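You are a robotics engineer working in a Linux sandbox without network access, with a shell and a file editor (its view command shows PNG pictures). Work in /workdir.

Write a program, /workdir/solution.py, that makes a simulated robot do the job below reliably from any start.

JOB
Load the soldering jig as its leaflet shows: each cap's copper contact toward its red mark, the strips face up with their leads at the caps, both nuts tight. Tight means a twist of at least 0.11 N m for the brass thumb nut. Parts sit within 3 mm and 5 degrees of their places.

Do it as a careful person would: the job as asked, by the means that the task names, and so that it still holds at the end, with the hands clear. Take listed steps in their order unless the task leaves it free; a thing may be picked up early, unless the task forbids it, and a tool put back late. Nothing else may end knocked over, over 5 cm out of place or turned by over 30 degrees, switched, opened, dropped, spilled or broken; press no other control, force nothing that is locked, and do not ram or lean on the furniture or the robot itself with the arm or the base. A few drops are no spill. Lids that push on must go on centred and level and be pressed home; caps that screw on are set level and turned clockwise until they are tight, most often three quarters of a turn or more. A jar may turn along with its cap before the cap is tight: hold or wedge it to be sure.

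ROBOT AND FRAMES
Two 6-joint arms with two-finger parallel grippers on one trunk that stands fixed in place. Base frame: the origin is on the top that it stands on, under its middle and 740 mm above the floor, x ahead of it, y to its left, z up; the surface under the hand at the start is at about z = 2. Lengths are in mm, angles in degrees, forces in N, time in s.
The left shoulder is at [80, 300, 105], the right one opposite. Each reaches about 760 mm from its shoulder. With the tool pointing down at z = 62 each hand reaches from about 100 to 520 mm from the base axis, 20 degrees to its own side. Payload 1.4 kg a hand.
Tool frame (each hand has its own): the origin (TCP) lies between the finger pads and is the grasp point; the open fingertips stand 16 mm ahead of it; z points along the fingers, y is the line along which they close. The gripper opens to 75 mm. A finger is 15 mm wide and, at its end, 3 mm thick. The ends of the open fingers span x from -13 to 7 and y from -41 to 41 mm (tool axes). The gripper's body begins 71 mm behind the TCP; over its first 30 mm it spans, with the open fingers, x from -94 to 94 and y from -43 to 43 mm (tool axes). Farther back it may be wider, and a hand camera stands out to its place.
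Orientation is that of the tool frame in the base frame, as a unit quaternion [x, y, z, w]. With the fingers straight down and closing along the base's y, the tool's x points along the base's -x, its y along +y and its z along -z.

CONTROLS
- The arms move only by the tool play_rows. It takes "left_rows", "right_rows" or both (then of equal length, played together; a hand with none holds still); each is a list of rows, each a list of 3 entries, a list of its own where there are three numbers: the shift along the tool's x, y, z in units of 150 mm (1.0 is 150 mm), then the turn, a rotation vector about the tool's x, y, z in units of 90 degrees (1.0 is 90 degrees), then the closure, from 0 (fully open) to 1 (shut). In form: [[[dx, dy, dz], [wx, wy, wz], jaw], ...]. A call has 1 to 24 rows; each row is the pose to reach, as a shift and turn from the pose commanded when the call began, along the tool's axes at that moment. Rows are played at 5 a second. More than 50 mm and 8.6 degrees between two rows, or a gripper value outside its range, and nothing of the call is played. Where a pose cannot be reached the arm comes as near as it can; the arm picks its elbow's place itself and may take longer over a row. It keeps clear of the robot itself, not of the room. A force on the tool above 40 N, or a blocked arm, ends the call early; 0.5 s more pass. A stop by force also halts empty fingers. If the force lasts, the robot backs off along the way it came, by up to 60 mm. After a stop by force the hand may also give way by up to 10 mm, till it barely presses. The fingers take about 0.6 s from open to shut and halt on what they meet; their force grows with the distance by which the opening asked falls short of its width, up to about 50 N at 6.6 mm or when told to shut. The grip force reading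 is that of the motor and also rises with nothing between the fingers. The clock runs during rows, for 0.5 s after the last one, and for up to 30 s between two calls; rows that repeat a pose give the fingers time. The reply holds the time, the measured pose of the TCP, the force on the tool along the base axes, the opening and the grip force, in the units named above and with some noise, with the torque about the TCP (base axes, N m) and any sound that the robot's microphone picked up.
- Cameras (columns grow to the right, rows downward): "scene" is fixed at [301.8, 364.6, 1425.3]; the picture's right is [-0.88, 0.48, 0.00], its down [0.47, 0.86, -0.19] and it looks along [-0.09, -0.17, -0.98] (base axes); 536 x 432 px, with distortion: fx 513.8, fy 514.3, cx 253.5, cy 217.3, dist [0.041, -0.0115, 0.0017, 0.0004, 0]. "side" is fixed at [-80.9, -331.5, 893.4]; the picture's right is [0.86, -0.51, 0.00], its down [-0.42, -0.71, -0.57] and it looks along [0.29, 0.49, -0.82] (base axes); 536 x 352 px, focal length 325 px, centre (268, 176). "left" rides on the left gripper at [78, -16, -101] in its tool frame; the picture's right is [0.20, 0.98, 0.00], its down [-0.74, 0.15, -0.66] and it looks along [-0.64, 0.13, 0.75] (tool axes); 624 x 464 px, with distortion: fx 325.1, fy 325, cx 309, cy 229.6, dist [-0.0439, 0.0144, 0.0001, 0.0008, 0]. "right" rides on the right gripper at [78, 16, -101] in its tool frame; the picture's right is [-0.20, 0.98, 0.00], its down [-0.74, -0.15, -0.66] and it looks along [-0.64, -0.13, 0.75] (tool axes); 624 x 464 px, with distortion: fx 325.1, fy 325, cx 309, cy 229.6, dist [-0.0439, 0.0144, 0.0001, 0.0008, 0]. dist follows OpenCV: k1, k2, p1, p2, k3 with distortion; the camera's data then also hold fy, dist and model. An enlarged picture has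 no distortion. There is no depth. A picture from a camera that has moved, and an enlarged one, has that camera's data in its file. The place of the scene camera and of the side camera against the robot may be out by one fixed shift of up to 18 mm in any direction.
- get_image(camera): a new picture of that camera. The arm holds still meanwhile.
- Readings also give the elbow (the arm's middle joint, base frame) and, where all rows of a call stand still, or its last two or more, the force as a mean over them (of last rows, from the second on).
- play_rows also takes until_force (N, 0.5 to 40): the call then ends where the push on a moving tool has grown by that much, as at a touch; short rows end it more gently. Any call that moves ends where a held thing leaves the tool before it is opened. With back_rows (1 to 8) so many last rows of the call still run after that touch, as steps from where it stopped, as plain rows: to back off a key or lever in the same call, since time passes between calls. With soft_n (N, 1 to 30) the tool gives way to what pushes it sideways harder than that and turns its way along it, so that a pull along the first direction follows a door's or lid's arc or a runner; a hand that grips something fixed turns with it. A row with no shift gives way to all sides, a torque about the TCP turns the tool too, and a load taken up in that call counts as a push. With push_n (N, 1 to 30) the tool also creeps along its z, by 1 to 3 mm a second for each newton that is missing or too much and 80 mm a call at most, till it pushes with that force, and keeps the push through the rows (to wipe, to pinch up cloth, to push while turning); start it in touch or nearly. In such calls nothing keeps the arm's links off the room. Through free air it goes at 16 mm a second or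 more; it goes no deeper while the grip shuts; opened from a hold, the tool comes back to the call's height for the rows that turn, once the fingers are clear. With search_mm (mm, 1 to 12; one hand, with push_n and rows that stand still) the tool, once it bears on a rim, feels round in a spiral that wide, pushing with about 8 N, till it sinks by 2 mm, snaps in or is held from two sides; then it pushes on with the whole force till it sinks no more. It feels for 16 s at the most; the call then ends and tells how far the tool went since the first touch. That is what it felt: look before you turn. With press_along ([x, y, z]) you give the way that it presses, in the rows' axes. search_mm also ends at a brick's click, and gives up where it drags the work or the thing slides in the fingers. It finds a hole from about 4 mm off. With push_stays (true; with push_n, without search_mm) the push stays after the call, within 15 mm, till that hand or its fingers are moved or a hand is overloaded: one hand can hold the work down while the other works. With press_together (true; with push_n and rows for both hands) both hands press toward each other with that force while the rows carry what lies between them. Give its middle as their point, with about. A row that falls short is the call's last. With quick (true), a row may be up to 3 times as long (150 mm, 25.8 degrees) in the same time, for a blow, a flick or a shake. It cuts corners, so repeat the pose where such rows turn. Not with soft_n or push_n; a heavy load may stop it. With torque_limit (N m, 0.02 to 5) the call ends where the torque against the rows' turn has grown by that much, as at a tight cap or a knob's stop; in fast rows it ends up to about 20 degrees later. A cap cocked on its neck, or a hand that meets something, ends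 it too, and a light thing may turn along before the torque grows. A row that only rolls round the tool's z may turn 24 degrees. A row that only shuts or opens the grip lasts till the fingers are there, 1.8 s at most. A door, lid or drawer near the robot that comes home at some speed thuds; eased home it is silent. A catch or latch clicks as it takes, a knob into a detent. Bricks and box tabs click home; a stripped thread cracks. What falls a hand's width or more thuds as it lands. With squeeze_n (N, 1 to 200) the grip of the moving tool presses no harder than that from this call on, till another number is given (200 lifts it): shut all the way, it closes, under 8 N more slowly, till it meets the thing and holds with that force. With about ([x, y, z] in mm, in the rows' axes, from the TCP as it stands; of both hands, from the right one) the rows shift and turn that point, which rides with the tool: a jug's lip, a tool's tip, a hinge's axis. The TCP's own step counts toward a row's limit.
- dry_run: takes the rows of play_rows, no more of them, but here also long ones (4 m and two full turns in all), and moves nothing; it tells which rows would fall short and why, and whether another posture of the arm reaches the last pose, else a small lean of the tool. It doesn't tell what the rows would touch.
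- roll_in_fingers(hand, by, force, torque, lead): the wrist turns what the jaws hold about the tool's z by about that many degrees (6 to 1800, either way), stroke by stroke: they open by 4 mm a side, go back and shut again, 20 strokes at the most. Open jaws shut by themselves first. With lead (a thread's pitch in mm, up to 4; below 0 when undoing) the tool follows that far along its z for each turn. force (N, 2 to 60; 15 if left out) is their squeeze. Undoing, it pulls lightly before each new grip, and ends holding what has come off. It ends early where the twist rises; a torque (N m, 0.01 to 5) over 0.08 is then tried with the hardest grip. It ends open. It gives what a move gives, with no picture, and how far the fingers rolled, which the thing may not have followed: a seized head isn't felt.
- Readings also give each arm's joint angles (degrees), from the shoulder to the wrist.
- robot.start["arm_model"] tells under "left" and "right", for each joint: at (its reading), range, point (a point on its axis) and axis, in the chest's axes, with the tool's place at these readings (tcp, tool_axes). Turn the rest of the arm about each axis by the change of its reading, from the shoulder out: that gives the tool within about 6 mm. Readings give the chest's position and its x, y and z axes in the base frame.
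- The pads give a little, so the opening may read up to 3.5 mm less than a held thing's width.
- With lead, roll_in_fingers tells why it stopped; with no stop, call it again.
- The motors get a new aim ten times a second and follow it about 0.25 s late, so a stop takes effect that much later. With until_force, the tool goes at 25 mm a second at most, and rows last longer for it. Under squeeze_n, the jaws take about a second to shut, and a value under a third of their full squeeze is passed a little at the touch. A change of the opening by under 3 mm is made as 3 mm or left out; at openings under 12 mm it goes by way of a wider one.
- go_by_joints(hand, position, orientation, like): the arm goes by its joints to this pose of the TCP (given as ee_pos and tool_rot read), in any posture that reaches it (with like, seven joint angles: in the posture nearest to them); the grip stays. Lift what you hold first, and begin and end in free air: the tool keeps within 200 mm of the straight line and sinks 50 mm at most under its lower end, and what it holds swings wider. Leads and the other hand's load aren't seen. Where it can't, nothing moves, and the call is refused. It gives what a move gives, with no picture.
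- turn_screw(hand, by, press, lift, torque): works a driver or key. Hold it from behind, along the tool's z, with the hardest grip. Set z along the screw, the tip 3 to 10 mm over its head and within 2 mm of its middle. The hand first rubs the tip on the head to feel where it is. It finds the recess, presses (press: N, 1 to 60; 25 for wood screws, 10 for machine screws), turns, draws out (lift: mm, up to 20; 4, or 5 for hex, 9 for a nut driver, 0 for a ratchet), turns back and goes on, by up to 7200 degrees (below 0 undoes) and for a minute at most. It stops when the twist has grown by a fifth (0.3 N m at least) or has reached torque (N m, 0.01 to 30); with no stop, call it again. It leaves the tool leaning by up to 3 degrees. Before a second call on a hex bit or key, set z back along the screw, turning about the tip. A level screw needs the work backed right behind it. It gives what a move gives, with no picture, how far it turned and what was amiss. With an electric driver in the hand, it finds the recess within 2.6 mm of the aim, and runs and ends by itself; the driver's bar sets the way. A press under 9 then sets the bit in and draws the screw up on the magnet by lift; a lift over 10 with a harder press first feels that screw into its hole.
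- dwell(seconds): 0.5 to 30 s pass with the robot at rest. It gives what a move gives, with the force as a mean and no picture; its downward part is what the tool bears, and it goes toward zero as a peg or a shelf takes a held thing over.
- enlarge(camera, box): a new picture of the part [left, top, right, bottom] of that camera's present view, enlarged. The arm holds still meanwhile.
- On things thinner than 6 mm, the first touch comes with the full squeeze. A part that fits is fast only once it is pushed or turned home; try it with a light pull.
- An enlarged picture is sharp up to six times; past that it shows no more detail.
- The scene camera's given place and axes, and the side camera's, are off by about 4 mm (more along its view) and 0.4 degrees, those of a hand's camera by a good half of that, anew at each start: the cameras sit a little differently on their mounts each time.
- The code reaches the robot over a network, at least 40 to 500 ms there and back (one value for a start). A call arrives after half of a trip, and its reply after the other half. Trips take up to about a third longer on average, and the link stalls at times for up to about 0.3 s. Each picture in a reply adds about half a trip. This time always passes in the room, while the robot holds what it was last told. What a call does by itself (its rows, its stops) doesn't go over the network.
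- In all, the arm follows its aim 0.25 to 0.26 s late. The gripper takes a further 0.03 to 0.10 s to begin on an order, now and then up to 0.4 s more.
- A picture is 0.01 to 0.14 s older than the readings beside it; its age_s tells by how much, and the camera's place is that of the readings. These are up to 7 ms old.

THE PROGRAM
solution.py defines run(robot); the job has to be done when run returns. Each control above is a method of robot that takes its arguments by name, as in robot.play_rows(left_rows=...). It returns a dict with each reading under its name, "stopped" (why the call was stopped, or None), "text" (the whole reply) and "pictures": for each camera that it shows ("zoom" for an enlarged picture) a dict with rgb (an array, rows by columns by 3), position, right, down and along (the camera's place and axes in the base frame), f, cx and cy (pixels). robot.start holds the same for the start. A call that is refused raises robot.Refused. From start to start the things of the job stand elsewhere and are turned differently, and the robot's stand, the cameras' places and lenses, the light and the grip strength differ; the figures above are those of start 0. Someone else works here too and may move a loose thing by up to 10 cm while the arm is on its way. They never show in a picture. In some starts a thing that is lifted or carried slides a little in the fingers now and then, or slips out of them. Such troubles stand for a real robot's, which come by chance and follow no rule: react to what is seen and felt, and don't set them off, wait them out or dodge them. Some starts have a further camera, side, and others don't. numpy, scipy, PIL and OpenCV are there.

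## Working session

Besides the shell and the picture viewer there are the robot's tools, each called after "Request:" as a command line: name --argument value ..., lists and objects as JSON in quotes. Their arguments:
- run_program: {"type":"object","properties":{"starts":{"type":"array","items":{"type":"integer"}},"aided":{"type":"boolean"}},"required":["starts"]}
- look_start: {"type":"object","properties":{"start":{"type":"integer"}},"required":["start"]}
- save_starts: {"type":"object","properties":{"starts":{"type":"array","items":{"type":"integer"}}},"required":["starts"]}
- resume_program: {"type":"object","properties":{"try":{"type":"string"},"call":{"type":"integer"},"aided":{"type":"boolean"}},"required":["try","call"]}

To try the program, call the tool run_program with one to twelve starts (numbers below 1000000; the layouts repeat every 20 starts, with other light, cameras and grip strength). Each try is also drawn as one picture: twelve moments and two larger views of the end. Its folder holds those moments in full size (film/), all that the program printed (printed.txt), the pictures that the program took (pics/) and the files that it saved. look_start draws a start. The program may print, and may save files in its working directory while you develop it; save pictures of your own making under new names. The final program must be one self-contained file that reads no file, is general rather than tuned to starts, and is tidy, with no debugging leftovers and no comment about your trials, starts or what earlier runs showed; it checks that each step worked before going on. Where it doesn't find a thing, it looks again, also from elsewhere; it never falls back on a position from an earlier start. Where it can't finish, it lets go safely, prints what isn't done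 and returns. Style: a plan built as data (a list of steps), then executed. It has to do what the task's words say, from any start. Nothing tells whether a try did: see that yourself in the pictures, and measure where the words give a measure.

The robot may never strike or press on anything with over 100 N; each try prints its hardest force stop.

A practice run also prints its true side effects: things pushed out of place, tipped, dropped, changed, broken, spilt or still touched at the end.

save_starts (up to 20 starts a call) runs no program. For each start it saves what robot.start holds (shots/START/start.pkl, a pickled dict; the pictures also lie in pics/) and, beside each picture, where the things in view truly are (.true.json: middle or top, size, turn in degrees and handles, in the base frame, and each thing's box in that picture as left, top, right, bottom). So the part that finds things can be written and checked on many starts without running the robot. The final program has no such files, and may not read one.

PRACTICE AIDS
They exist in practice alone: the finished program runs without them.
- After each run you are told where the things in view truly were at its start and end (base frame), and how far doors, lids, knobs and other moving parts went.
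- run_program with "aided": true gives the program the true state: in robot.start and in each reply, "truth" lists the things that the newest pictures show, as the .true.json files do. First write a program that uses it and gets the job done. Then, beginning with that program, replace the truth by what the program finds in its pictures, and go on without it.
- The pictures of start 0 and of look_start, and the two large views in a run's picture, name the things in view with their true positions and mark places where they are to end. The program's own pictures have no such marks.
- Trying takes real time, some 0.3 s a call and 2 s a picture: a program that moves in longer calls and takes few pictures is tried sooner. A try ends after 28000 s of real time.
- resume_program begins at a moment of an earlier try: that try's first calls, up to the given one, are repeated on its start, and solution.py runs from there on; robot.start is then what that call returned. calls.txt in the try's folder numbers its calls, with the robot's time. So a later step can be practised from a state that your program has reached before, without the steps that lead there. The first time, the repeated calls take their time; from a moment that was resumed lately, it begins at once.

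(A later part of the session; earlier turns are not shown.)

```bash
cd /workdir && cat src/5_*.py src/6_*.py
```

```text
# ------------------------------------------------------------------------------- parts

@dataclass(eq=False)
class Grip:
    hand: np.ndarray        # in the part's frame
    width: float
    opening: float
    cost: float
    seats: bool = True      # whether the part can be seated when held like this


def grips(tip, yaws, width, opening, pitches=(0, -15, 15, -30, 30), leans=(0,), cost=0, steepest=30):
    """Grips at one spot of a part; those that lean or pitch too steeply only move it aside."""
    found = []
    for lean, pitch, yaw in itertools.product(leans, pitches, yaws):
        rise = np.abs(np.sin(np.radians((pitch, lean)))) @ (4, .4 * opening)
        awkward = abs(pitch) / 10 + max(pitch - 10, 0) / 8 + abs(lean) / 3
        found.append(Grip(hand_pose(tip + rise * UP, yaw, pitch, lean), width, opening, cost + awkward,
                          not lean and abs(pitch) <= steepest))
    return found


@dataclass(eq=False)
class Kind:
    name: str
    solids: list
    colour: str             # what it mostly shows from above, and how clearly at the least
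    clear: float
    turns: range            # the yaws that differ in outline
    alike: tuple            # the yaws that make no difference at all
    seats: list             # in the jig's frame, in the order of loading
    entry: float            # how far above its seat it begins to engage
    grips: list
    squeeze: float
    spots: list             # where it may be put down for a new grip
    play: tuple             # how far from its seat it may be seen, along x and y
    tip: float = 0          # how far it is tipped to enter a recess; 0 if it goes onto pins

    @property
    def height(self):
        return max(s.z[1] for s in self.solids if s.sharp)

    @property
    def reach(self):
        return footprint(self.solids).max() / 2

    def corners(self, margin=0):
        x, y = footprint(self.solids) / 2 + margin
        return np.array(list(itertools.product(span(x), span(y), (0, self.height))))

    def overlap(self, A, B):
        """Whether two such parts would lie on one another."""
        width = footprint(self.solids).min()
        end = np.r_[footprint(self.solids) - width, 0] / 2
        a, b = (apply(T, np.linspace(-end, end, 30))[:, :2] for T in (A, B))
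        return norm(a[:, None] - b, axis=2).min() < width + 3


BOARD_SPOTS = [(112, y, BOARD_TOP) for y in (-130, -78, -26, 26, 78, 130)]
MAT_SPOTS = [(x, y, MAT_TOP) for x in (20, 100, 180) for y in (-195, 195)]
ANY_TILT = dict(pitches=(0, -15, 15, -30, 30, 45), leans=(0, -9, 9))

CAPS = Kind(
    "cap", CAP, "blue", clear=.15, turns=range(0, 360, 10), alike=(0,),
    seats=[flat(0, y, BOARD_TOP) for y in LANES[::-1]], entry=2.4, play=(1, 1), tip=8, squeeze=30,
    grips=(grips((0, 0, 6.2), (90, -90), 12.6, 24, **ANY_TILT)
           + grips((0, 0, 6.2), (0, 180), 26, 37, cost=.5, **ANY_TILT)),
    spots=[flat(*spot, yaw) for spot in BOARD_SPOTS[2:] for yaw in range(0, 360, 45)])
PLATES = Kind(
    "keeper plate", PLATE, "steel", clear=.38, turns=range(0, 360, 4), alike=(0,),
    seats=[flat(z=17.5)], entry=PIN_TOP - 17.5, play=(1.8, 1.8), squeeze=45,
    grips=(grips((-29.2, 0, 6), (0, 180), 59.2, 73, steepest=15)
           + grips((-29.2, 0, 6), (90, -90), 10, 24, cost=2, steepest=-1, **ANY_TILT)),
    spots=[flat(x, 215, MAT_TOP, yaw) for x in (105, 45) for yaw in (90, -90)])
STRIPS = Kind(
    "strip", STRIP, "white", clear=.55, turns=range(0, 180, 3), alike=(0,),
    seats=[flat(105, y, RAIL_TOP) for y in LANES], entry=2, play=(1.7, 1.1), tip=14, squeeze=22,
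    grips=[grip for x, cost in ((-18, 0), (8, 1), (-32, 1))
           for grip in grips((x, 0, -3.5), (0, 180), 10.4, 21, (0, -15, 15, 30), cost=cost)],
    spots=[flat(105, y, 27) for y in (-78, -26)])
BARS = Kind(
    "pressure bar", BAR, "yellow", clear=.15, turns=range(0, 180, 2), alike=(0, 180),
    seats=[flat(STUD_X, 0, 26.6)], entry=STUD_TOP - 26.6, play=(1.4, 1.4), squeeze=45,
    grips=([grip for z, opening, cost in ((4, 24, 0), (6, 19, 1.5), (8, 17.5, 3))
            for grip in grips((0, 0, z), (90,), 14, opening, cost=cost)]
           + [grip for y in (-70, 70, -100, 100)
              for grip in grips((0, y, 3), (90,), 14, 24, leans=(0, -9, 9), cost=abs(y) / 18, steepest=-1)]),
    spots=[flat(105, -195, MAT_TOP, 90), flat(-70, -60, MAT_TOP), flat(112, 0, 27.3)])
NUTS = Kind(
    "nut", NUT, "brass", clear=.4, turns=range(1), alike=tuple(range(0, 360, 20)),
    seats=[flat(STUD_X, y, THREAD_TOP) for y in (STUD_Y, -STUD_Y)], entry=STUD_TOP - THREAD_TOP,
    play=(1.5, 1.5), squeeze=25,
    grips=(grips((0, 0, 3), (0,), 25.4, 38, steepest=0, **ANY_TILT)
           + grips((0, 0, 6), (0,), 25.4, 36, (-15, 30, 45), cost=1.5, steepest=0)),
    spots=[flat(*spot) for spot in BOARD_SPOTS + MAT_SPOTS])
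KINDS = (CAPS, PLATES, STRIPS, BARS, NUTS)


@dataclass(eq=False)
class Part:
    kind: Kind
    pose: np.ndarray
    seat: int = None        # which seat it is in, if any


def marked_side(pictures, kind, T):
    """Positive if the copper contact or the leads are on the side that T says, else negative."""
    if kind is CAPS:
        points = np.array([(x, y, 4.25) for x in (-13.5, -10.5) for y in (-4.5, -1.5, 1.5, 4.5)])
    else:
        points = np.array([(x, y, 2) for x in np.arange(-73, -62, .7) for y in np.arange(-3.5, 3.6, .7)])
    vote = 0
    for picture in pictures:
        for sign in (1, -1):
            world = apply(T, points * (sign, sign, 1))
            seen = picture.shows(world)
            if kind is CAPS:
                seen &= first_hits([(CAP[2:3], T)], picture.eye, world - picture.eye)[1] > 1
            if seen.mean() > .45:
                log = picture.sample(picture.log, picture.project(world[seen])[None])[0] - picture.cast
                if kind is CAPS:
                    vote += sign * (np.mean(log[:, 0] > log[:, 2] - .1) - .4)
                else:
                    vote += sign * (min(np.ptp(np.percentile(log[:, 1], (5, 80))), .4) - .2)
    return vote


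def measure(pictures, part, spread, others, search=0, turns=(0,), pivot=None):
    """Fit a part, turning it end for end where its marks say so."""
    kind = part.kind
    solids = HELD_NUT if kind is NUTS and pivot is not None else kind.solids
    fit = locate(pictures, solids, part.pose, spread, others, search, turns, pivot)
    if kind in (CAPS, STRIPS) and pivot is None and marked_side(pictures, kind, fit.pose) < -.1:
        fit = locate(pictures, kind.solids, fit.pose @ flat(yaw=180), spread, others)
    return fit


class Bench:
    """What is known of the work place. The jig, as first seen, fixes the world frame."""
    AREA = ((-130, 480), (-520, 520))       # where parts may lie, in the jig's frame

    def __init__(self, robot):
        self.robot, self.parts = robot, []
        self.jig = self.rack = self.leaflet = self.overview = None
        self.camera_error = np.eye(4)

    def bodies(self, *without):
        rack = [] if self.rack is None else [(RACK, self.rack)]
        return [(JIG, self.jig), *rack, *((p.kind.solids, p.pose) for p in self.parts if p not in without)]

    def room(self, *without):
        return Room([*self.bodies(*without), (LEAFLET, self.leaflet), (NEIGHBOURS, self.jig), (ROBOT, np.eye(4))])

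    def loose(self, kind):
        return [p for p in self.parts if p.kind is kind and p.seat is None]

    def seated(self, kind):
        return [p for p in self.parts if p.kind is kind and p.seat is not None]

    def free_seats(self, kind):
        return sorted(set(range(len(kind.seats))) - {p.seat for p in self.seated(kind)})

    def support(self, kind, T, without=None, margin=-2):
        """Height of the highest thing under a part's outline."""
        x, y = footprint(kind.solids) / 2 + margin
        grid = np.array([(a, b, 0) for a in np.linspace(-x, x, int(x / 2) + 2)
                         for b in np.linspace(-y, y, int(y / 2) + 2)])
        if kind.solids[0].radius:
            grid = grid[norm(grid, axis=1) <= x]
        eye = np.array([*T[:2, 3], 1e5])
        reach = first_hits(self.bodies(without), eye, apply(flat(*T[:2, 3], 0, yaw_of(T)), grid) - eye)[1]
        return max(MAT_TOP, (1 - reach.min()) * 1e5)

    def scene(self, points=None):
        """A picture from the scene camera, enlarged around the points if there are any."""
        if points is None:
            picture = self.overview = Picture(self.robot.get_image(camera="scene")["pictures"]["scene"])
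        else:
            box = self.overview.box_around(points)
            picture = Picture(self.robot.enlarge(camera="scene", box=box)["pictures"]["zoom"])
        picture.pose = self.camera_error @ picture.pose
        return picture

    def find_jig(self):
        spread = (20, 20, 20, .4, .4, 4)
        view = TopView([self.scene()], np.eye(4), ((50, 750), (-500, 700)), BOARD_TOP, 4)
        for _, guess in view.find(JIG, ("wood", "rail"), range(-45, 46, 3), 2):
            fit = locate([self.overview], JIG, guess, spread, search=10)
            close = self.scene(apply(fit.pose, [(x, y, 0) for x in (-50, 210) for y in span(170)]))
            fit = locate([close], JIG, fit.pose, spread)
            if fit.good():
                self.jig = flat(*fit.pose[:2, 3], 0, yaw_of(fit.pose))
                self.camera_error = self.jig @ inv(fit.pose)
                self.overview.pose = self.camera_error @ self.overview.pose
                note("jig", fit.pose[:3, 3], turn_of(fit.pose), fit.share)  #DBG
                return
        raise Trouble("the jig was not found")

    def find_leaflet(self):
        """The stand whose white front has the clearest lower and side borders."""
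        def face(up, y):
            return up * LEAFLET_RIDGE / LEAFLET_HEIGHT, y, MAT_TOP + up

        half, picture = LEAFLET_WIDTH / 2, self.overview
        borders = [(face(up, s * (half - 5)), face(up, s * (half + 6))) for up in range(20, 220, 14) for s in (1, -1)]
        borders += [(face(6, y), (-6, y, MAT_TOP)) for y in range(-195, 200, 26)]
        places = np.array(list(itertools.product(range(200, 400, 3), range(-200, 200, 4), [0])))
        paper, best = colour_evidence(picture.log - picture.cast, "paper"), -np.inf
        for yaw in range(-10, 11, 2):
            points = apply(self.jig, places[:, None] + apply(flat(yaw=yaw), np.reshape(borders, (-1, 3))))
            seen = picture.sample(paper, picture.project(points))
            score = (seen[:, ::2] - seen[:, 1::2]).mean(1)
            if score.max() > best:
                best, self.leaflet = score.max(), self.jig @ flat(*places[score.argmax()], yaw)
        note("leaflet", (inv(self.jig) @ self.leaflet)[:2, 3], yaw_of(self.leaflet), float(best))  #DBG

    def survey(self, kinds):
        """Find the loose parts of these kinds afresh with the scene camera."""
        (x0, x1), (y0, y1) = self.AREA
        xs, ys = np.linspace(x0, x1, 3), np.linspace(y0, y1, 5)
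        tiles = [self.scene(apply(self.jig, [(x, y, 10) for x in xs[i:i + 2] for y in ys[j:j + 2]]))
                 for i in range(2) for j in range(4)]
        self.parts = [p for p in self.parts if p.seat is not None or p.kind not in kinds]
        for kind in kinds:
            self.spot(kind, tiles, lambda points: [self.scene(points)])

    def inspect(self, kind):
        """Look at the seats from above; a part that is not in its seat counts as loose again."""
        for part in self.seated(kind):
            seat = self.jig @ kind.seats[part.seat]
            picture = self.scene(apply(seat, kind.corners(60)))
            jig = locate([picture], JIG, self.jig, (.5, .5, .01, .01, .01, .1), self.bodies()[1:])
            picture.pose = self.jig @ inv(jig.pose) @ picture.pose
            fit = measure([picture], part, (4, 4, .3, .3, .3, 4), self.bodies(part), 5)
            off = inv(part.pose) @ fit.pose
            note("  inspected", kind.name, part.seat, (inv(self.jig) @ jig.pose)[:2, 3], off[:3, 3], yaw_of(off), fit.share)  #DBG
            if not fit.good(.45):
                self.parts.remove(part)
            elif (abs(off[:2, 3]) > kind.play).any() or abs(yaw_of(off)) > 3.5 and kind is not NUTS:
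                part.pose, part.seat = levelled(fit.pose), None

    def missing(self, kind):
        return len(kind.seats) - sum(p.kind is kind for p in self.parts)

    def spot(self, kind, pictures, closer):
        """Add the parts of a kind that show in the pictures and are not yet known."""
        level = RACK_TOP if kind is STRIPS else MAT_TOP
        top = next(s.z[1] for s in kind.solids if s.colour == kind.colour)
        view = TopView(pictures, self.jig, self.AREA, level + top, 3 if kind.reach > 100 else 2)
        turns = (0,) if kind is CAPS else kind.turns
        for score, T in view.find(kind.solids, (kind.colour,), turns, len(kind.seats) + 3):
            known = any(p.kind is kind and norm((p.pose - T)[:2, 3]) < 9 for p in self.parts)
            if known or score < kind.clear or not self.missing(kind):
                continue
            on_rack = kind is STRIPS and self.rack is None
            part = Part(kind, raised(T, RACK_TOP if on_rack else self.support(kind, T)))
            fit = measure(closer(apply(part.pose, kind.corners(15))), part, (8, 8, 1.5, .3, .3, 10),
                          self.bodies(), 9, kind.turns if kind is CAPS else (0,))
            note("  spotted", kind.name, float(score), fit.share, (inv(self.jig) @ fit.pose)[:3, 3], yaw_of(fit.pose))  #DBG
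            if fit.good(.55):
                part.pose = levelled(fit.pose)
                self.parts.append(part)
        if self.rack is None and self.loose(STRIPS):
            middle = np.median([p.pose[:2, 3] for p in self.loose(STRIPS)], 0)
            self.rack = flat(*middle, 0, np.median([yaw_of(p.pose) for p in self.loose(STRIPS)]))


# ---------------------------------------------------------------------------- planning

DETOUR_COST = 6     # of putting a part down for a new grip
SCREW_OPENING = 44


class Room:
    """Solids to keep clear of."""

    def __init__(self, bodies):
        self.table = np.array([(*apply(T, (*s.centre, 0))[:2], math.radians(yaw_of(T)), *s.half, s.radius,
                                *np.add(s.z, T[2, 3])) for solids, T in bodies for s in solids])

    def gap(self, cloud):
        """The least distance from balls (x, y, z, radius) to any solid or to the table."""
        x, y, yaw, half_x, half_y, radius, low, high = self.table[self.table[:, 7] > cloud[:, 2].min() - 30].T
        dx, dy, z = cloud[:, :1] - x, cloud[:, 1:2] - y, cloud[:, 2:3]
        along = abs(dx * np.cos(yaw) + dy * np.sin(yaw)) - half_x
        across = abs(dy * np.cos(yaw) - dx * np.sin(yaw)) - half_y
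        side = np.hypot(along.clip(0), across.clip(0)) + np.maximum(along, across).clip(max=0) - radius
        level = np.maximum(low - z, z - high)
        distance = np.hypot(side.clip(0), level.clip(0)) + np.maximum(side, level).clip(max=0)
        return (np.minimum(distance.min(1), cloud[:, 2] - MAT_TOP) - cloud[:, 3]).min()


def skin(sections, spacing, radius):
    """Balls over the sides of a body that is given by the corners of its cross-sections."""
    balls = []
    for near, far in zip(sections, sections[1:]):
        step = spacing(near[0, 2])
        for corners in np.linspace(near, far, int(abs(far[0, 2] - near[0, 2]) / step) + 2):
            for i, j in ((0, 1), (1, 3), (3, 2), (2, 0)):
                count = int(norm(corners[i] - corners[j]) / step) + 1
                balls += [(*p, radius(p[2])) for p in np.linspace(corners[i], corners[j], count, False)]
    return balls


@functools.cache
def hand_cloud(opening):
    """The hand as balls; the farther from the fingertips, the more room they ask for."""
    camera = [(78, y, -117, 32) for y in (-16, 16)] + [(40, 0, -140, 25)]
    return np.array(camera + [
        ball for sections in (*gripper_corners(opening), section_corners(WRIST))
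        for ball in skin(sections, lambda z: 6 + min(-z, 80) / 4, lambda z: np.interp(-z, (15, 85), (0, 7)))])


@functools.cache
def part_cloud(kind):
    corners = kind.corners(10 if kind is STRIPS else 0).reshape(4, 2, 3).transpose(1, 0, 2)
    return np.array(skin(corners, lambda z: 14, lambda z: 0))


def arm_cloud(arm, joints, opening, load=None):
    """The hand, the forearm and a load (kind, pose in the hand) as balls in the world."""
    def placed(T, cloud):
        return np.c_[apply(T, cloud[:, :3]), cloud[:, 3]]

    hand, frames = arm.calibration.hand(joints), link_frames(arm.side, joints)
    elbow, wrist, roll = (frames[i][:3, 3] for i in (2, 3, 4))
    links = np.vstack([np.linspace(elbow, wrist, 6)[2:], [roll]])
    clouds = [placed(hand, hand_cloud(opening)), np.c_[links, np.full(len(links), 55)]]
    if load:
        clouds.append(placed(hand @ load[1], part_cloud(load[0])))
    return np.vstack(clouds)


def strain(arm, hand, opening, room, above=24):
    """A cost that grows as the hand nears the arm's limits or other things, there and above."""
    joints = [arm.calibration.joints(raised(hand, height)) for height in (0, above)]
    margin = min(map(joint_margin, joints))
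    if margin < 2:
        return np.inf
    gap = min(room.gap(arm_cloud(arm, q, opening)) for q in joints)
    return np.inf if gap < .2 else max(0, 12 - margin) / 4 + max(0, 3 - gap)


def tipped(kind, goal, lead, angle, back=0, above=0):
    """A part at its seat with the edge toward `lead` lowest, just clear of the floor."""
    rise = footprint(kind.solids)[1] / 2 * math.sin(math.radians(angle)) + .3
    turned = pose(goal[:3, 3] - back * lead + (rise + above) * UP, angle * np.cross(UP, lead))
    return turned @ flat(yaw=yaw_of(goal))


def best_tip(arm, kind, goal, grip, room):
    """The cost, lead and angle of the easiest way to tip a part toward one of the fingers."""
    across = unit((goal @ grip.hand)[:3, 1] * (1, 1, 0))
    return min(((strain(arm, tipped(kind, goal, lead, kind.tip * share, 1.8) @ grip.hand, grip.width, room, 8)
                 + 6 * (1 - share), lead, kind.tip * share)
                for lead in (across, -across) for share in (.3, .6, 1)), key=lambda way: way[0])


@dataclass
class Move:
    """One carry of a part."""
    cost: float
    part: Part = None
    arm: Arm = None
    grip: Grip = None
    origin: np.ndarray = None
    goal: np.ndarray = None
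    seat: int = None            # none if the part is only put down for a new grip
    hold: np.ndarray = None     # the part's pose in the hand, while it is held

    def hand_at(self, T):
        return T @ inv(self.hold)

    def check_grip(self):
        if abs(self.arm.width - self.grip.width + 1) > 3:
            raise Trouble(f"the fingers do not hold the {self.part.kind.name}")


def best_move(bench, arms, kind, seat, failures=()):
    """The cheapest carry of a part to a seat, or the first of two by way of a resting spot.

    A part that lies on the seat goes first, and a way that has failed before costs more.
    """
    goal = bench.jig @ kind.seats[seat]
    on_seat = [part for part in bench.loose(kind) if kind.overlap(part.pose, goal)]
    seat_room, spot_room = bench.room(*on_seat), bench.room()
    spots = [bench.jig @ T for T in kind.spots]
    ways = [(arm, grip) for arm in arms for grip in kind.grips]

    def easiest(arm, grip, T, room, above=24):
        turned = (T @ flat(yaw=turn) for turn in kind.alike)
        return min(((strain(arm, A @ grip.hand, grip.opening, room, above), A) for A in turned),
                   key=lambda pair: pair[0])

    @functools.cache
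    def seating(arm, grip):
        if not grip.seats:
            return np.inf, goal
        cost, place = easiest(arm, grip, goal, seat_room, max(24, kind.entry + 5))
        if kind.tip and cost < np.inf:
            cost += best_tip(arm, kind, goal, grip, seat_room)[0]
        return cost, place

    @functools.cache
    def onward(i):
        return min((grip.cost + seating(arm, grip)[0] + easiest(arm, grip, spots[i], spot_room)[0]
                    for arm, grip in ways if seating(arm, grip)[0] < np.inf), default=np.inf)

    takes, best = [], Move(np.inf)
    for part in on_seat or bench.loose(kind):
        room = bench.room(part)
        failed = [f for f in failures if norm((f.origin - part.pose)[:2, 3]) < 15]
        for arm, grip in ways:
            if grip.cost < best.cost:
                cost, origin = easiest(arm, grip, part.pose, room)
                cost += grip.cost + sum(2 + 2 * (f.grip is grip) for f in failed if f.arm is arm)
                takes.append(Move(cost, part, arm, grip, origin))
                if cost < best.cost and cost + seating(arm, grip)[0] < best.cost:
                    extra, place = seating(arm, grip)
                    best = Move(cost + extra, part, arm, grip, origin, place, seat)
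    for take in sorted(takes, key=lambda move: move.cost):
        for i, spot in enumerate(spots):
            if (take.cost + DETOUR_COST < best.cost and norm((spot - take.origin)[:2, 3]) > 10
                    and bench.support(kind, spot, take.part, 4) < spot[2, 3] + .5):
                cost, place = easiest(take.arm, take.grip, spot, spot_room)
                cost += take.cost + DETOUR_COST
                if cost < best.cost and cost + onward(i) < best.cost:
                    best = replace(take, cost=cost + onward(i), goal=place)
    if best.part is None:
        raise Trouble(f"no {kind.name} can be brought to its place")
    return best


def screw_pose(nut, yaw):
    return hand_pose(nut.pose[:3, 3] + 4.5 * UP, yaw)


def best_stroke(bench, arms, nut):
    """The arm that turns a nut most easily, and the clockwise run of yaws that it goes through."""
    room, yaws = bench.room(nut), -7. * np.arange(74)
    costs = [[strain(arm, screw_pose(nut, yaw), SCREW_OPENING, room) for yaw in yaws] for arm in arms]
    for count in (22, 14, 7):
        runs = np.lib.stride_tricks.sliding_window_view(costs, count, axis=1).sum(2)
        if runs.min() < np.inf:
            arm, first = np.unravel_index(runs.argmin(), runs.shape)
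            return arms[arm], yaws[first:first + count]
    raise Trouble("neither hand can turn the nut")


def hand_at_rest(side, azimuth, radius, height, yaw=0):
    return hand_pose(apply(flat(*shoulder(side)[:2], 0, azimuth), (radius, 0, height)), azimuth + yaw)


def crossings(side, start, goal, heights):
    """Poses to pass between two places: directly, drawn in, or by way of one near the shoulder."""
    def ends(height):
        return [raised(T, max(0, height - T[2, 3])) for T in (start, goal)]

    def drawn_in(T, radius):
        outward = T[:2, 3] - shoulder(side)[:2]
        return flat(*unit(outward) * min(0, radius - norm(outward))) @ T

    yield from map(ends, heights)
    for radius, (first, last) in itertools.product((330, 240), map(ends, heights)):
        yield [first, drawn_in(first, radius), drawn_in(last, radius), last]
    for height, azimuth, radius, yaw in itertools.product(
            heights[-2:], range(-60, 61, 20), (200, 300), range(-90, 91, 45)):
        first, last = ends(height)
        yield [first, hand_at_rest(side, azimuth, radius, height, yaw), last]


def route_to(arm, goal, room, opening, load=None, heights=(45, 65, 85, 110, 140)):
    """Joint readings that lead up, across and down to a pose, as low and direct as is clear."""
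    def within_limits(T):
        return np.clip(arm.calibration.joints(arm.within_reach(T)), JOINT_LOW + 1, JOINT_HIGH - 1)

    def gaps(route, load):
        return (room.gap(arm_cloud(arm, joints, opening, load)) for a, b in zip(route, route[1:])
                for joints in np.linspace(a, b, int(abs(b - a).max() / 4) + 2))

    best = least = min(1, room.gap(arm_cloud(arm, arm.joints, opening)) - 1)
    choice, end = None, within_limits(goal)
    for poses in crossings(arm.side, arm.hand, goal, heights):
        route = [within_limits(T) for T in poses]
        if all(gap > best for gap in gaps(route, load)) and min(gaps([route[-1], end], None)) > least:
            best, choice = min(gaps(route, load)), [*route, end]
        if best > 14:
            break
    note("    route", float(best), len(choice or ()), level=2)  #DBG
    if choice is None:
        raise NoWay(f"the {arm.side} arm has no clear way")
    return choice
```

```bash
cd /workdir && cat src/7_*.py src/8_*.py
```

```text
# ------------------------------------------------------------------------------ skills

HAND_SPREAD = np.repeat((3, .6), 3)         # of a calibrated hand about its expected pose
LYING_SPREAD = (10, 10, 1.5, .5, .5, 10)    # of a part that lies on something
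HELD_SPREAD = (4, .4, 2, 1, 4, 1)           # of a part in the fingers, in the hand's axes
SWAY = np.array([.5, 1, 1, 0, -1, -1, -.5, 0])
NUDGES = ((0, 0), (0, 0), (.9, 0), (-.9, 0), (0, .9), (0, -.9))     # for each try at a seat
SNUG, TIGHT = .1, .2                        # N m on a nut; the job asks for 0.11


class Worker:
    """The two arms at the bench. One works at a time while the other is parked."""

    def __init__(self, robot):
        self.robot, self.bench = robot, Bench(robot)
        self.arms = [Arm(robot, side) for side in SIDES]
        self.parked = set()

    # ---- getting about

    def park(self, arm):
        """Draw the arm in and swing it out to its own side."""
        if arm in self.parked:
            return
        arm.set_out()
        drawn_in, home = (hand_at_rest(arm.side, azimuth, 200, 130)
                          for azimuth in (np.clip(arm.joints[0], -45, 45), 105 * SIDES[arm.side]))
        route = [arm.calibration.joints(drawn_in)]
        if self.bench.leaflet is not None:
            route = route_to(arm, drawn_in, self.bench.room(), round(arm.width))
        arm.follow(route + [arm.calibration.joints(home)], rest=0)
        arm.forget_aim()
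        self.parked.add(arm)

    def park_all(self):
        for arm in self.arms:
            self.park(arm)

    def travel(self, arm, hand, move=None, **options):
        """Go to a pose by a clear route; with a move, its part is in the fingers."""
        for other in self.arms:
            if other is not arm:
                self.park(other)
        self.parked.discard(arm)
        arm.set_out()
        room, load = self.bench.room(move and move.part), move and (move.part.kind, move.hold)
        arm.follow(route_to(arm, hand, room, round(arm.width), load, **options))

    def withdraw(self):
        """Let go, lift and park whichever hand is at work."""
        for arm in self.arms:
            if arm not in self.parked:
                arm.set_opening(min(arm.width + 10, FULL_OPENING))
                arm.lift(30)
                self.park(arm)

    # ---- looking about

    def safe_views(self, arm, xs, ys, marks):
        """Hand poses high over the mat, with their joints and the marks that each one shows."""
        room, picture = self.bench.room(), arm.look()
        for x, y, yaw, pitch in itertools.product(xs, ys, range(-150, 181, 30), (-15, 15)):
            hand = self.bench.jig @ hand_pose((x, y, 115), yaw, pitch)
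            joints, picture.pose = arm.calibration.joints(hand), hand @ arm.mount
            if joint_margin(joints) > 5 and room.gap(arm_cloud(arm, joints, FULL_OPENING)) > 30:
                yield hand, joints, picture.shows(marks) & (norm(marks - picture.eye, axis=1) < 380)

    def sight_jig(self, arm, picture, calibrated=True):
        """Correct the hand's pose, and with it the picture's, by where the jig shows."""
        hand, jig, others = arm.hand, self.bench.jig, self.bench.bodies()[1:]
        find = functools.partial(locate, [picture], JIG, others=others, pivot=hand)
        if calibrated:
            fit = find(jig, HAND_SPREAD, reaches=NEAR)
            if not fit.good(.6, 150):
                fit = max(fit, find(jig, 2 * HAND_SPREAD, search=12, reaches=FAR), key=Fit.score)
        else:
            fit = max((find(jig @ flat(y=y), 6 * HAND_SPREAD, search=30, turns=(-6, -2, 2, 6), reaches=FAR)
                       for y in range(-45, 46, 15)), key=Fit.score)
            fit = best_lane([picture], JIG, fit, 6 * HAND_SPREAD, others, hand)
        note("    jig seen" if (fit.good(.5, 150) if calibrated else fit.good(.65, 300)) else "    jig NOT seen", (jig @ inv(fit.pose) @ hand - hand)[:3, 3], turn_of(jig @ inv(fit.pose)), fit.share, fit.matched)  #DBG
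        if fit.good(.5, 150) if calibrated else fit.good(.65, 300):
            arm.calibration.learn(arm.joints, jig @ inv(fit.pose) @ hand)
            picture.pose = arm.hand @ arm.mount

    def calibrate(self, arm):
        """Sight the jig in postures that differ as much as they can."""
        marks = apply(self.bench.jig, [(x, y, 20) for x in (-20, 45, 175) for y in range(-130, 131, 26)])
        views = [(hand, joints * (2, 1, 1, 1, 1, .6)) for hand, joints, shown
                 in self.safe_views(arm, (-60, 20, 100), range(-260, 261, 65), marks) if shown.mean() > .45]
        note("    views", len(views))  #DBG
        sightings, used = arm.calibration.sightings, []
        while views and len(used) < 12 and len(sightings) < 5:
            middle = np.mean([posture for _, posture in views], 0)
            novelty = [min((norm(posture - other) for other in used), default=-norm(posture - middle))
                       for _, posture in views]
            hand, posture = views.pop(int(np.argmax(novelty)))
            used.append(posture)
            with contextlib.suppress(NoWay):
                self.travel(arm, hand, heights=(115, 140))
                self.sight_jig(arm, arm.look(), calibrated=False)
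        if len(sightings) < 4:
            raise Trouble(f"the {arm.side} camera could not make out the jig")

    def take_stock(self):
        """Look afresh for all parts that are not yet in their seats."""
        self.park_all()
        self.bench.survey([kind for kind in KINDS if self.bench.free_seats(kind)])

    def search(self, kind):
        """Look for missing parts with the hands' cameras, first where the scene camera is blind."""
        bench = self.bench
        marks = apply(bench.jig, list(itertools.product(*(range(*ends, 30) for ends in bench.AREA), [10])))
        eye = bench.overview.eye
        blind = first_hits([(LEAFLET, bench.leaflet)], eye, marks - eye)[1] < 1
        worth = np.where(blind | ~bench.overview.shows(marks), 5., 1)
        views = [(arm, hand, shown) for arm in self.arms for hand, _, shown
                 in self.safe_views(arm, range(-60, 341, 80), range(-450, 451, 100), marks)]
        for _ in range(12):
            arm, hand, shown = max(views, key=lambda view: worth @ view[2])
            worth[shown] /= 20
            with contextlib.suppress(NoWay):
                arm.set_opening(FULL_OPENING)
                self.travel(arm, hand, heights=(115, 140))
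                picture = arm.look()
                bench.spot(kind, [picture], lambda points: [arm.look_closer(picture, points)])
            if bench.loose(kind):
                return
        raise Trouble(f"a {kind.name} was not found")

    # ---- taking

    def views(self, arm, picture, part):
        """The pictures from the hand that measure a part best."""
        if part.kind in (PLATES, BARS):
            return [picture]
        middle = apply(arm.hand, (15, 0, 0)) if part.kind is STRIPS else part.pose[:3, 3]
        close = arm.look_closer(picture, middle + [(x, y, 0) for x in span(42) for y in span(42)])
        return [picture, close] if part.kind is STRIPS else [close]

    def look_at(self, arm, part, roughly):
        """Measure a lying part with the hand's camera, which cannot make out the bar's ends."""
        kind, picture, others = part.kind, arm.look(), self.bench.bodies(part)
        if roughly:
            fit = measure([picture], part, LYING_SPREAD, others, 20, (-6, 0, 6))
        else:
            fit = measure(self.views(arm, picture, part), part, LYING_SPREAD, others, 4)
        if kind is PLATES and roughly:
            fit = best_lane([picture], PLATE, fit, LYING_SPREAD, others)
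        change = inv(part.pose) @ fit.pose
        note("    looked", kind.name, change[:3, 3], turn_of(change), fit.share, fit.matched)  #DBG
        if kind is BARS:
            fit.pose = fit.pose @ flat(y=-change[1, 3])
        if not fit.good() or (abs(change[0, 3]) > 6 if kind is BARS else norm(change[:2, 3]) > 25):
            raise Trouble(f"the {kind.name} is not where it was")
        part.pose = flat(*fit.pose[:3, 3], yaw_of(part.pose if kind is NUTS else fit.pose))

    def fetch(self, move):
        """Take a part and lift it."""
        arm, grip, part, kind = move.arm, move.grip, move.part, move.part.kind
        part.pose, room = move.origin, self.bench.room(part)

        def over(height):
            return arm.within_reach(raised(part.pose @ grip.hand, kind.height - grip.hand[2, 3] + height))

        near = arm.calibration.joints(over(12))
        arm.set_opening(max([grip.opening] + [opening for opening in (40, 55, FULL_OPENING)
                                              if room.gap(arm_cloud(arm, near, opening)) > 5]))
        self.travel(arm, over(25))
        self.look_at(arm, part, roughly=True)
        change = inv(move.origin) @ part.pose
        if ((norm(change[:2, 3]) > 6 or abs(yaw_of(change)) > 10)
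                and strain(arm, part.pose @ grip.hand, grip.opening, room) == np.inf):
            raise Trouble(f"the {kind.name} lies otherwise than it did")
        arm.line(over(12))
        self.look_at(arm, part, roughly=False)
        grasp = part.pose @ grip.hand
        arm.set_opening(grip.opening)
        arm.settle(over(6), 1.5)
        arm.line(grasp, step=4)
        note("    at grasp", (inv(grasp) @ arm.hand)[:3, 3], turn_of(inv(grasp) @ arm.hand), arm.force)  #DBG
        short = (arm.hand - grasp)[2, 3]
        if short > 2 and arm.force[2] < 4:
            arm.line(raised(grasp, 1 - short))
        if (arm.hand - grasp)[2, 3] > 3:
            raise Trouble(f"the fingers met something beside the {kind.name}")
        arm.set_opening(0, kind.squeeze)
        note("    gripped", arm.width, arm.reply[f"{arm.side}_finger_force"], (inv(grasp) @ arm.hand)[:3, 3], turn_of(inv(grasp) @ arm.hand))  #DBG
        move.check_grip()
        move.hold = inv(arm.hand) @ part.pose
        move.hold[1, 3] = inv(grip.hand)[1, 3]
        arm.lift(15, 5)
        move.check_grip()

    # ---- placing

    def look_held(self, move):
        """Measure the hand against the jig, and the part in the hand."""
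        arm, part, others = move.arm, move.part, self.bench.bodies(move.part)
        move.check_grip()
        picture = arm.look()
        part.pose = arm.hand @ move.hold
        self.sight_jig(arm, picture)
        hand = arm.hand
        part.pose = hand @ move.hold
        pictures = self.views(arm, picture, part)
        if part.kind is BARS:
            above = self.bench.scene(apply(part.pose, BARS.corners(15)))
            holes = locate([above], BAR_HOLES, part.pose, (3, 8, .3, .1, .1, .5), others, 14)
            note("    holes", (inv(part.pose) @ holes.pose)[:3, 3], holes.matched, holes.share)  #DBG
            if holes.matched >= 8:
                part.pose = part.pose @ flat(y=(inv(part.pose) @ holes.pose)[1, 3])
            above.cover(arm_cloud(arm, arm.joints, round(arm.width)))
            pictures.append(above)
        fit = measure(pictures, part, HELD_SPREAD, others, 0 if part.kind is BARS else 4, pivot=hand)
        note("    held", (inv(hand) @ fit.pose @ inv(move.hold))[:3, 3], turn_of(inv(hand) @ fit.pose @ inv(move.hold)), fit.share, fit.matched)  #DBG
        if not fit.good(.35):
            raise Trouble(f"the {part.kind.name} is not in the fingers as it was taken")
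        part.pose, move.hold = fit.pose, inv(hand) @ fit.pose

    def line_up(self, move, place):
        """Bring the held part to a pose in free air, by sight."""
        move.arm.line(move.hand_at(raised(place, 1.5)))
        self.look_held(move)
        move.arm.settle(move.hand_at(place), 1.2, move.part.kind.reach / 2)

    def feel_rim(self, move, place):
        """Touch the part down at a known height, which settles how far it is from the camera."""
        arm, kind = move.arm, move.part.kind
        self.line_up(move, raised(place, 3))
        hand = arm.touch_down(8)
        if hand is None:
            raise Trouble("the jig was not felt where it was seen")
        seen, eye = hand @ move.hold, (hand @ arm.mount)[:3, 3]
        nearest = np.clip(apply(inv(seen), eye)[0], *span(np.ptp(footprint(kind.solids)) / 2))
        ray = apply(seen, (nearest, 0, 0)) - eye
        felt = pose(ray * (place - seen)[2, 3] / ray[2]) @ seen
        note("    rim", (seen - place)[:3, 3], turn_of(inv(place) @ seen), arm.force)  #DBG
        move.hold = inv(hand) @ (levelled(felt) if kind is STRIPS else felt)

    def enter_recess(self, move, goal):
        """Set the part in tipped, slide its low edge to the wall and lay it level."""
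        arm, kind = move.arm, move.part.kind
        _, lead, angle = best_tip(arm, kind, move.goal, move.grip, self.bench.room(move.part))
        along, tilt = np.cross(UP, lead), functools.partial(tipped, kind, goal, lead)
        self.feel_rim(move, pose(kind.entry * UP - 3.5 * lead) @ goal)
        arm.settle(move.hand_at(tilt(angle, 1.8, 4)), 1.2, kind.reach / 2)
        steps = [(tilt(angle, 1.8, above), 0 * UP) for above in (2.7, 1.3, 0)]
        if kind is STRIPS:
            steps += [(tilt(angle, 1.8), push * along - 2 * UP) for push in 3.5 * SWAY]
        steps += [(tilt(angle), push * lead - 1.5 * UP) for push in (0, 1, 2, 3, 3)]
        steps += [(tilt(angle * t), 3 * lead - 2 * UP) for t in np.linspace(1, 0, 7)]
        steps += [(goal, push * way - 2.5 * UP) for way in (along, lead) for push in 2 * SWAY]
        arm.press([(move.hand_at(T), force) for T, force in steps + [(goal, -4 * UP)]], rest=3)
        off = inv(goal) @ arm.unloaded_hand @ move.hold
        note("    entered", lead, angle, off[:3, 3], turn_of(off), arm.force, dev_truth(kind, goal))  #DBG
        return off[2, 3] < .1

    def enter_pins(self, move, goal):
        """Lower the part over its pins or studs, swaying it if it lands on top of them."""
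        arm, kind = move.arm, move.part.kind
        self.line_up(move, raised(goal, kind.entry + 3))
        hand = arm.touch_down(10, 1.5)
        if hand is not None:
            note("    blocked", (inv(goal) @ hand @ move.hold)[:3, 3], arm.force, dev_truth(kind, goal))  #DBG
            arm.press([(hand, push * way - 2.5 * UP) for way in np.eye(3)[:2] for push in 2 * SWAY])
            if arm.touch_down(5, 1.5) is not None:
                return False
        self.look_held(move)
        off = inv(goal) @ move.part.pose
        note("    engaged", off[:3, 3], turn_of(off), arm.force, dev_truth(kind, goal))  #DBG
        if off[2, 3] > kind.entry - 3.5 or tilt_of(off) > 1.3 + 40 / kind.reach:
            return False
        arm.line(raised(arm.hand, min(0, 3 - off[2, 3])), step=3)
        hand = arm.touch_down(7)
        note("    landed", None if hand is None else (inv(goal) @ hand @ move.hold)[:3, 3], arm.force, dev_truth(kind, goal))  #DBG
        return hand is None or (hand @ move.hold - goal)[2, 3] < 3

    def seat(self, move):
        arm, kind = move.arm, move.part.kind
        self.travel(arm, move.hand_at(raised(move.goal, kind.entry + 14)), move)
        enter = self.enter_recess if kind.tip else self.enter_pins
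        for nudge in NUDGES:
            if enter(move, flat(*nudge) @ move.goal):
                move.part.seat = move.seat
                return self.let_go(move, move.goal)
            arm.lift((move.goal - arm.hand @ move.hold)[2, 3] + kind.entry + 6, 3)
        raise Trouble(f"the {kind.name} did not go into its place")

    def set_down(self, move, place):
        self.travel(move.arm, move.hand_at(raised(place, 16)), move)
        move.check_grip()
        move.arm.settle(move.hand_at(raised(place, 7)), 2)
        move.arm.touch_down(14, 1.5)
        self.let_go(move, place)

    def let_go(self, move, place):
        move.part.pose, move.hold = place, None
        move.arm.set_opening(move.grip.opening)
        move.arm.lift(move.part.kind.height - move.grip.hand[2, 3] + 12)

    def back_out(self, move):
        """After a mishap: put back what is still held, and take the hand away."""
        if move.hold is not None and move.arm.width > move.grip.width - 4:
            try:
                move.arm.lift(15)
                self.set_down(move, move.origin)
            except Trouble:
                if move.hold is not None and move.arm.width > move.grip.width - 4:
                    move.arm.touch_down(90, 3)
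        self.withdraw()

    # ---- screwing

    def reach_nut(self, nut):
        """Put open fingers around a nut on its stud; the arm and the yaws of its stroke."""
        arm, yaws = best_stroke(self.bench, self.arms, nut)
        arm.set_opening(SCREW_OPENING)
        self.travel(arm, raised(screw_pose(nut, yaws[0]), 22))
        self.sight_jig(arm, arm.look())
        arm.settle(raised(screw_pose(nut, yaws[0]), 14), 1.5)
        arm.line(screw_pose(nut, yaws[0]), step=4)
        return arm, yaws

    def stroke(self, arm, nut, yaws, squeeze, twist):
        """Turn the nut through the yaws and go back open.

        Gives the angle at which the nut withstood the twist, or infinity if it never did.
        """
        def route(yaws):
            return [arm.calibration.joints(screw_pose(nut, yaw)) for yaw in yaws]

        arm.set_opening(0, squeeze)
        if abs(arm.width - NUTS.grips[0].width + 1) > 3:
            raise Trouble("the fingers missed the nut")
        start, withstood = yaw_of(arm.hand), False
        before = arm.torque[2]  #DBG
        try:
            arm.follow(route(yaws[1:]), rest=1, torque_limit=twist)
        except Stopped:
            withstood = "torque" in (arm.reply["stopped"] or "")
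            if not withstood:
                raise
        turned = (start - yaw_of(arm.hand) + 90) % 360 - 90
        note("    stroke", twist, turned, withstood, (arm.hand - screw_pose(nut, 0))[:3, 3], arm.width, arm.force, before, arm.torque[2], nut.pose[2, 3], dev_truth(NUTS, nut.pose))  #DBG
        nut.pose[2, 3] = max(BAR_TOP, nut.pose[2, 3] - THREAD_LEAD * turned / 360)
        arm.set_opening(SCREW_OPENING)
        arm.restore_aim()
        arm.follow(route(np.linspace(yaws[0] - turned, yaws[0], int(abs(turned) / 7) + 2)))
        return turned if withstood else np.inf


# ------------------------------------------------------------------------------- steps

def get_ready(worker):
    """Find the jig, the leaflet and the parts, and calibrate both arms."""
    for arm in worker.arms:
        worker.park(arm)
        arm.find_fingertips()
    worker.bench.find_jig()
    worker.bench.find_leaflet()
    worker.take_stock()
    for arm in worker.arms[::-1]:
        worker.calibrate(arm)


def load(worker, kind):
    """Fill every seat of a kind, and see from above that it is filled."""
    bench, failures = worker.bench, []
    worker.take_stock()
    for _ in range(10 + 3 * len(kind.seats)):
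        if not bench.loose(kind):
            worker.take_stock()
        if not bench.loose(kind):
            worker.search(kind)
        move = None
        try:
            move = best_move(bench, worker.arms, kind, bench.free_seats(kind)[0], failures)
            note("move", kind.name, move.seat, move.arm.side, move.cost, apply(inv(bench.jig), move.origin[:3, 3]), move.grip.width, move.grip.hand[2, :2])  #DBG
            worker.fetch(move)
            if move.seat is None:
                worker.set_down(move, move.goal)
            else:
                worker.seat(move)
        except (Trouble, worker.robot.Refused) as trouble:
            print(f"Trying again: {trouble}")
            note("TROUBLE", kind.name, trouble, level=0)  #DBG
            if move:
                failures.append(move)
                worker.back_out(move)
            worker.take_stock()
        if not bench.free_seats(kind):
            worker.park_all()
            bench.inspect(kind)
        if not bench.free_seats(kind):
            return
        checkpoint(worker, kind.name)  #DBG
    raise Trouble(f"too many tries with a {kind.name} failed")


def run_near(worker, arm, nut, yaws):
    """Turn the nut to just above the bar, which would tip if one end were pressed alone."""
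    for _ in range(int(3500 / np.ptp(yaws))):
        remaining = (nut.pose[2, 3] - BAR_TOP - .4) * 360 / THREAD_LEAD
        if remaining < 15:
            return
        worker.stroke(arm, nut, yaws[yaws[0] - yaws < remaining], 20, SNUG)
    raise Trouble("a nut does not turn freely")


def run_down(worker, arm, nut, yaws):
    """Turn the nut until it bears on the bar."""
    for _ in range(int(3500 / np.ptp(yaws))):
        if worker.stroke(arm, nut, yaws, 20, SNUG) < np.inf and nut.pose[2, 3] < BAR_TOP + 1.5:
            return
    raise Trouble("a nut does not come down on the bar")


def tighten(worker, arm, nut, yaws):
    """Turn slowly with the hardest grip, until a new stroke meets the full twist at once."""
    for attempt in range(16):
        if worker.stroke(arm, nut, yaws[0] - .8 * np.arange(22), 200, TIGHT) < 4:
            return
        if attempt % 4 == 3:
            run_down(worker, arm, nut, yaws)
    raise Trouble("a nut does not get tight")


def screw(worker, seat, *stages):
    """Take hold of a nut on its stud and go through the stages, anew if the hand is disturbed."""
    nut = next(part for part in worker.bench.seated(NUTS) if part.seat == seat)
    for tries_left in (2, 1, 0):
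        try:
            arm, yaws = worker.reach_nut(nut)
            for stage in stages:
                stage(worker, arm, nut, yaws)
            return arm.lift(22)
        except (Trouble, worker.robot.Refused) as trouble:
            note("TROUBLE nut", trouble, level=0)  #DBG
            if not tries_left:
                raise
            print(f"Trying again: {trouble}")
            worker.withdraw()


def check_all(worker):
    worker.park_all()
    for kind in KINDS:
        worker.bench.inspect(kind)
        if worker.bench.free_seats(kind):
            raise Trouble(f"a {kind.name} is not seen in its place")


PLAN = [
    ("find the parts and calibrate", get_ready),
    ("set the caps in their pockets", load, CAPS),
    ("lay the keeper plate on its pins", load, PLATES),
    ("lay the strips in their slots", load, STRIPS),
    ("lay the pressure bar on its studs", load, BARS),
    ("put the nuts on the studs", load, NUTS),
    ("run the left nut down close to the bar", screw, 0, run_near),
    ("run the right nut down onto the bar", screw, 1, run_down),
    ("run the left nut down and tighten it", screw, 0, run_down, tighten),
    ("tighten the right nut", screw, 1, tighten),
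    ("try the left nut again", screw, 0, tighten),
    ("draw the hands back and check the loaded jig", check_all),
]


def run(robot):
    worker = Worker(robot)
    for done, (name, step, *arguments) in enumerate(PLAN):
        try:
            step(worker, *arguments)
        except (Trouble, robot.Refused) as trouble:
            print(f"Stopped: {trouble}. Not done:", "; ".join(entry[0] for entry in PLAN[done:]))
            with contextlib.suppress(Trouble, robot.Refused):
                worker.withdraw()
            return
        print("Done:", name)
```

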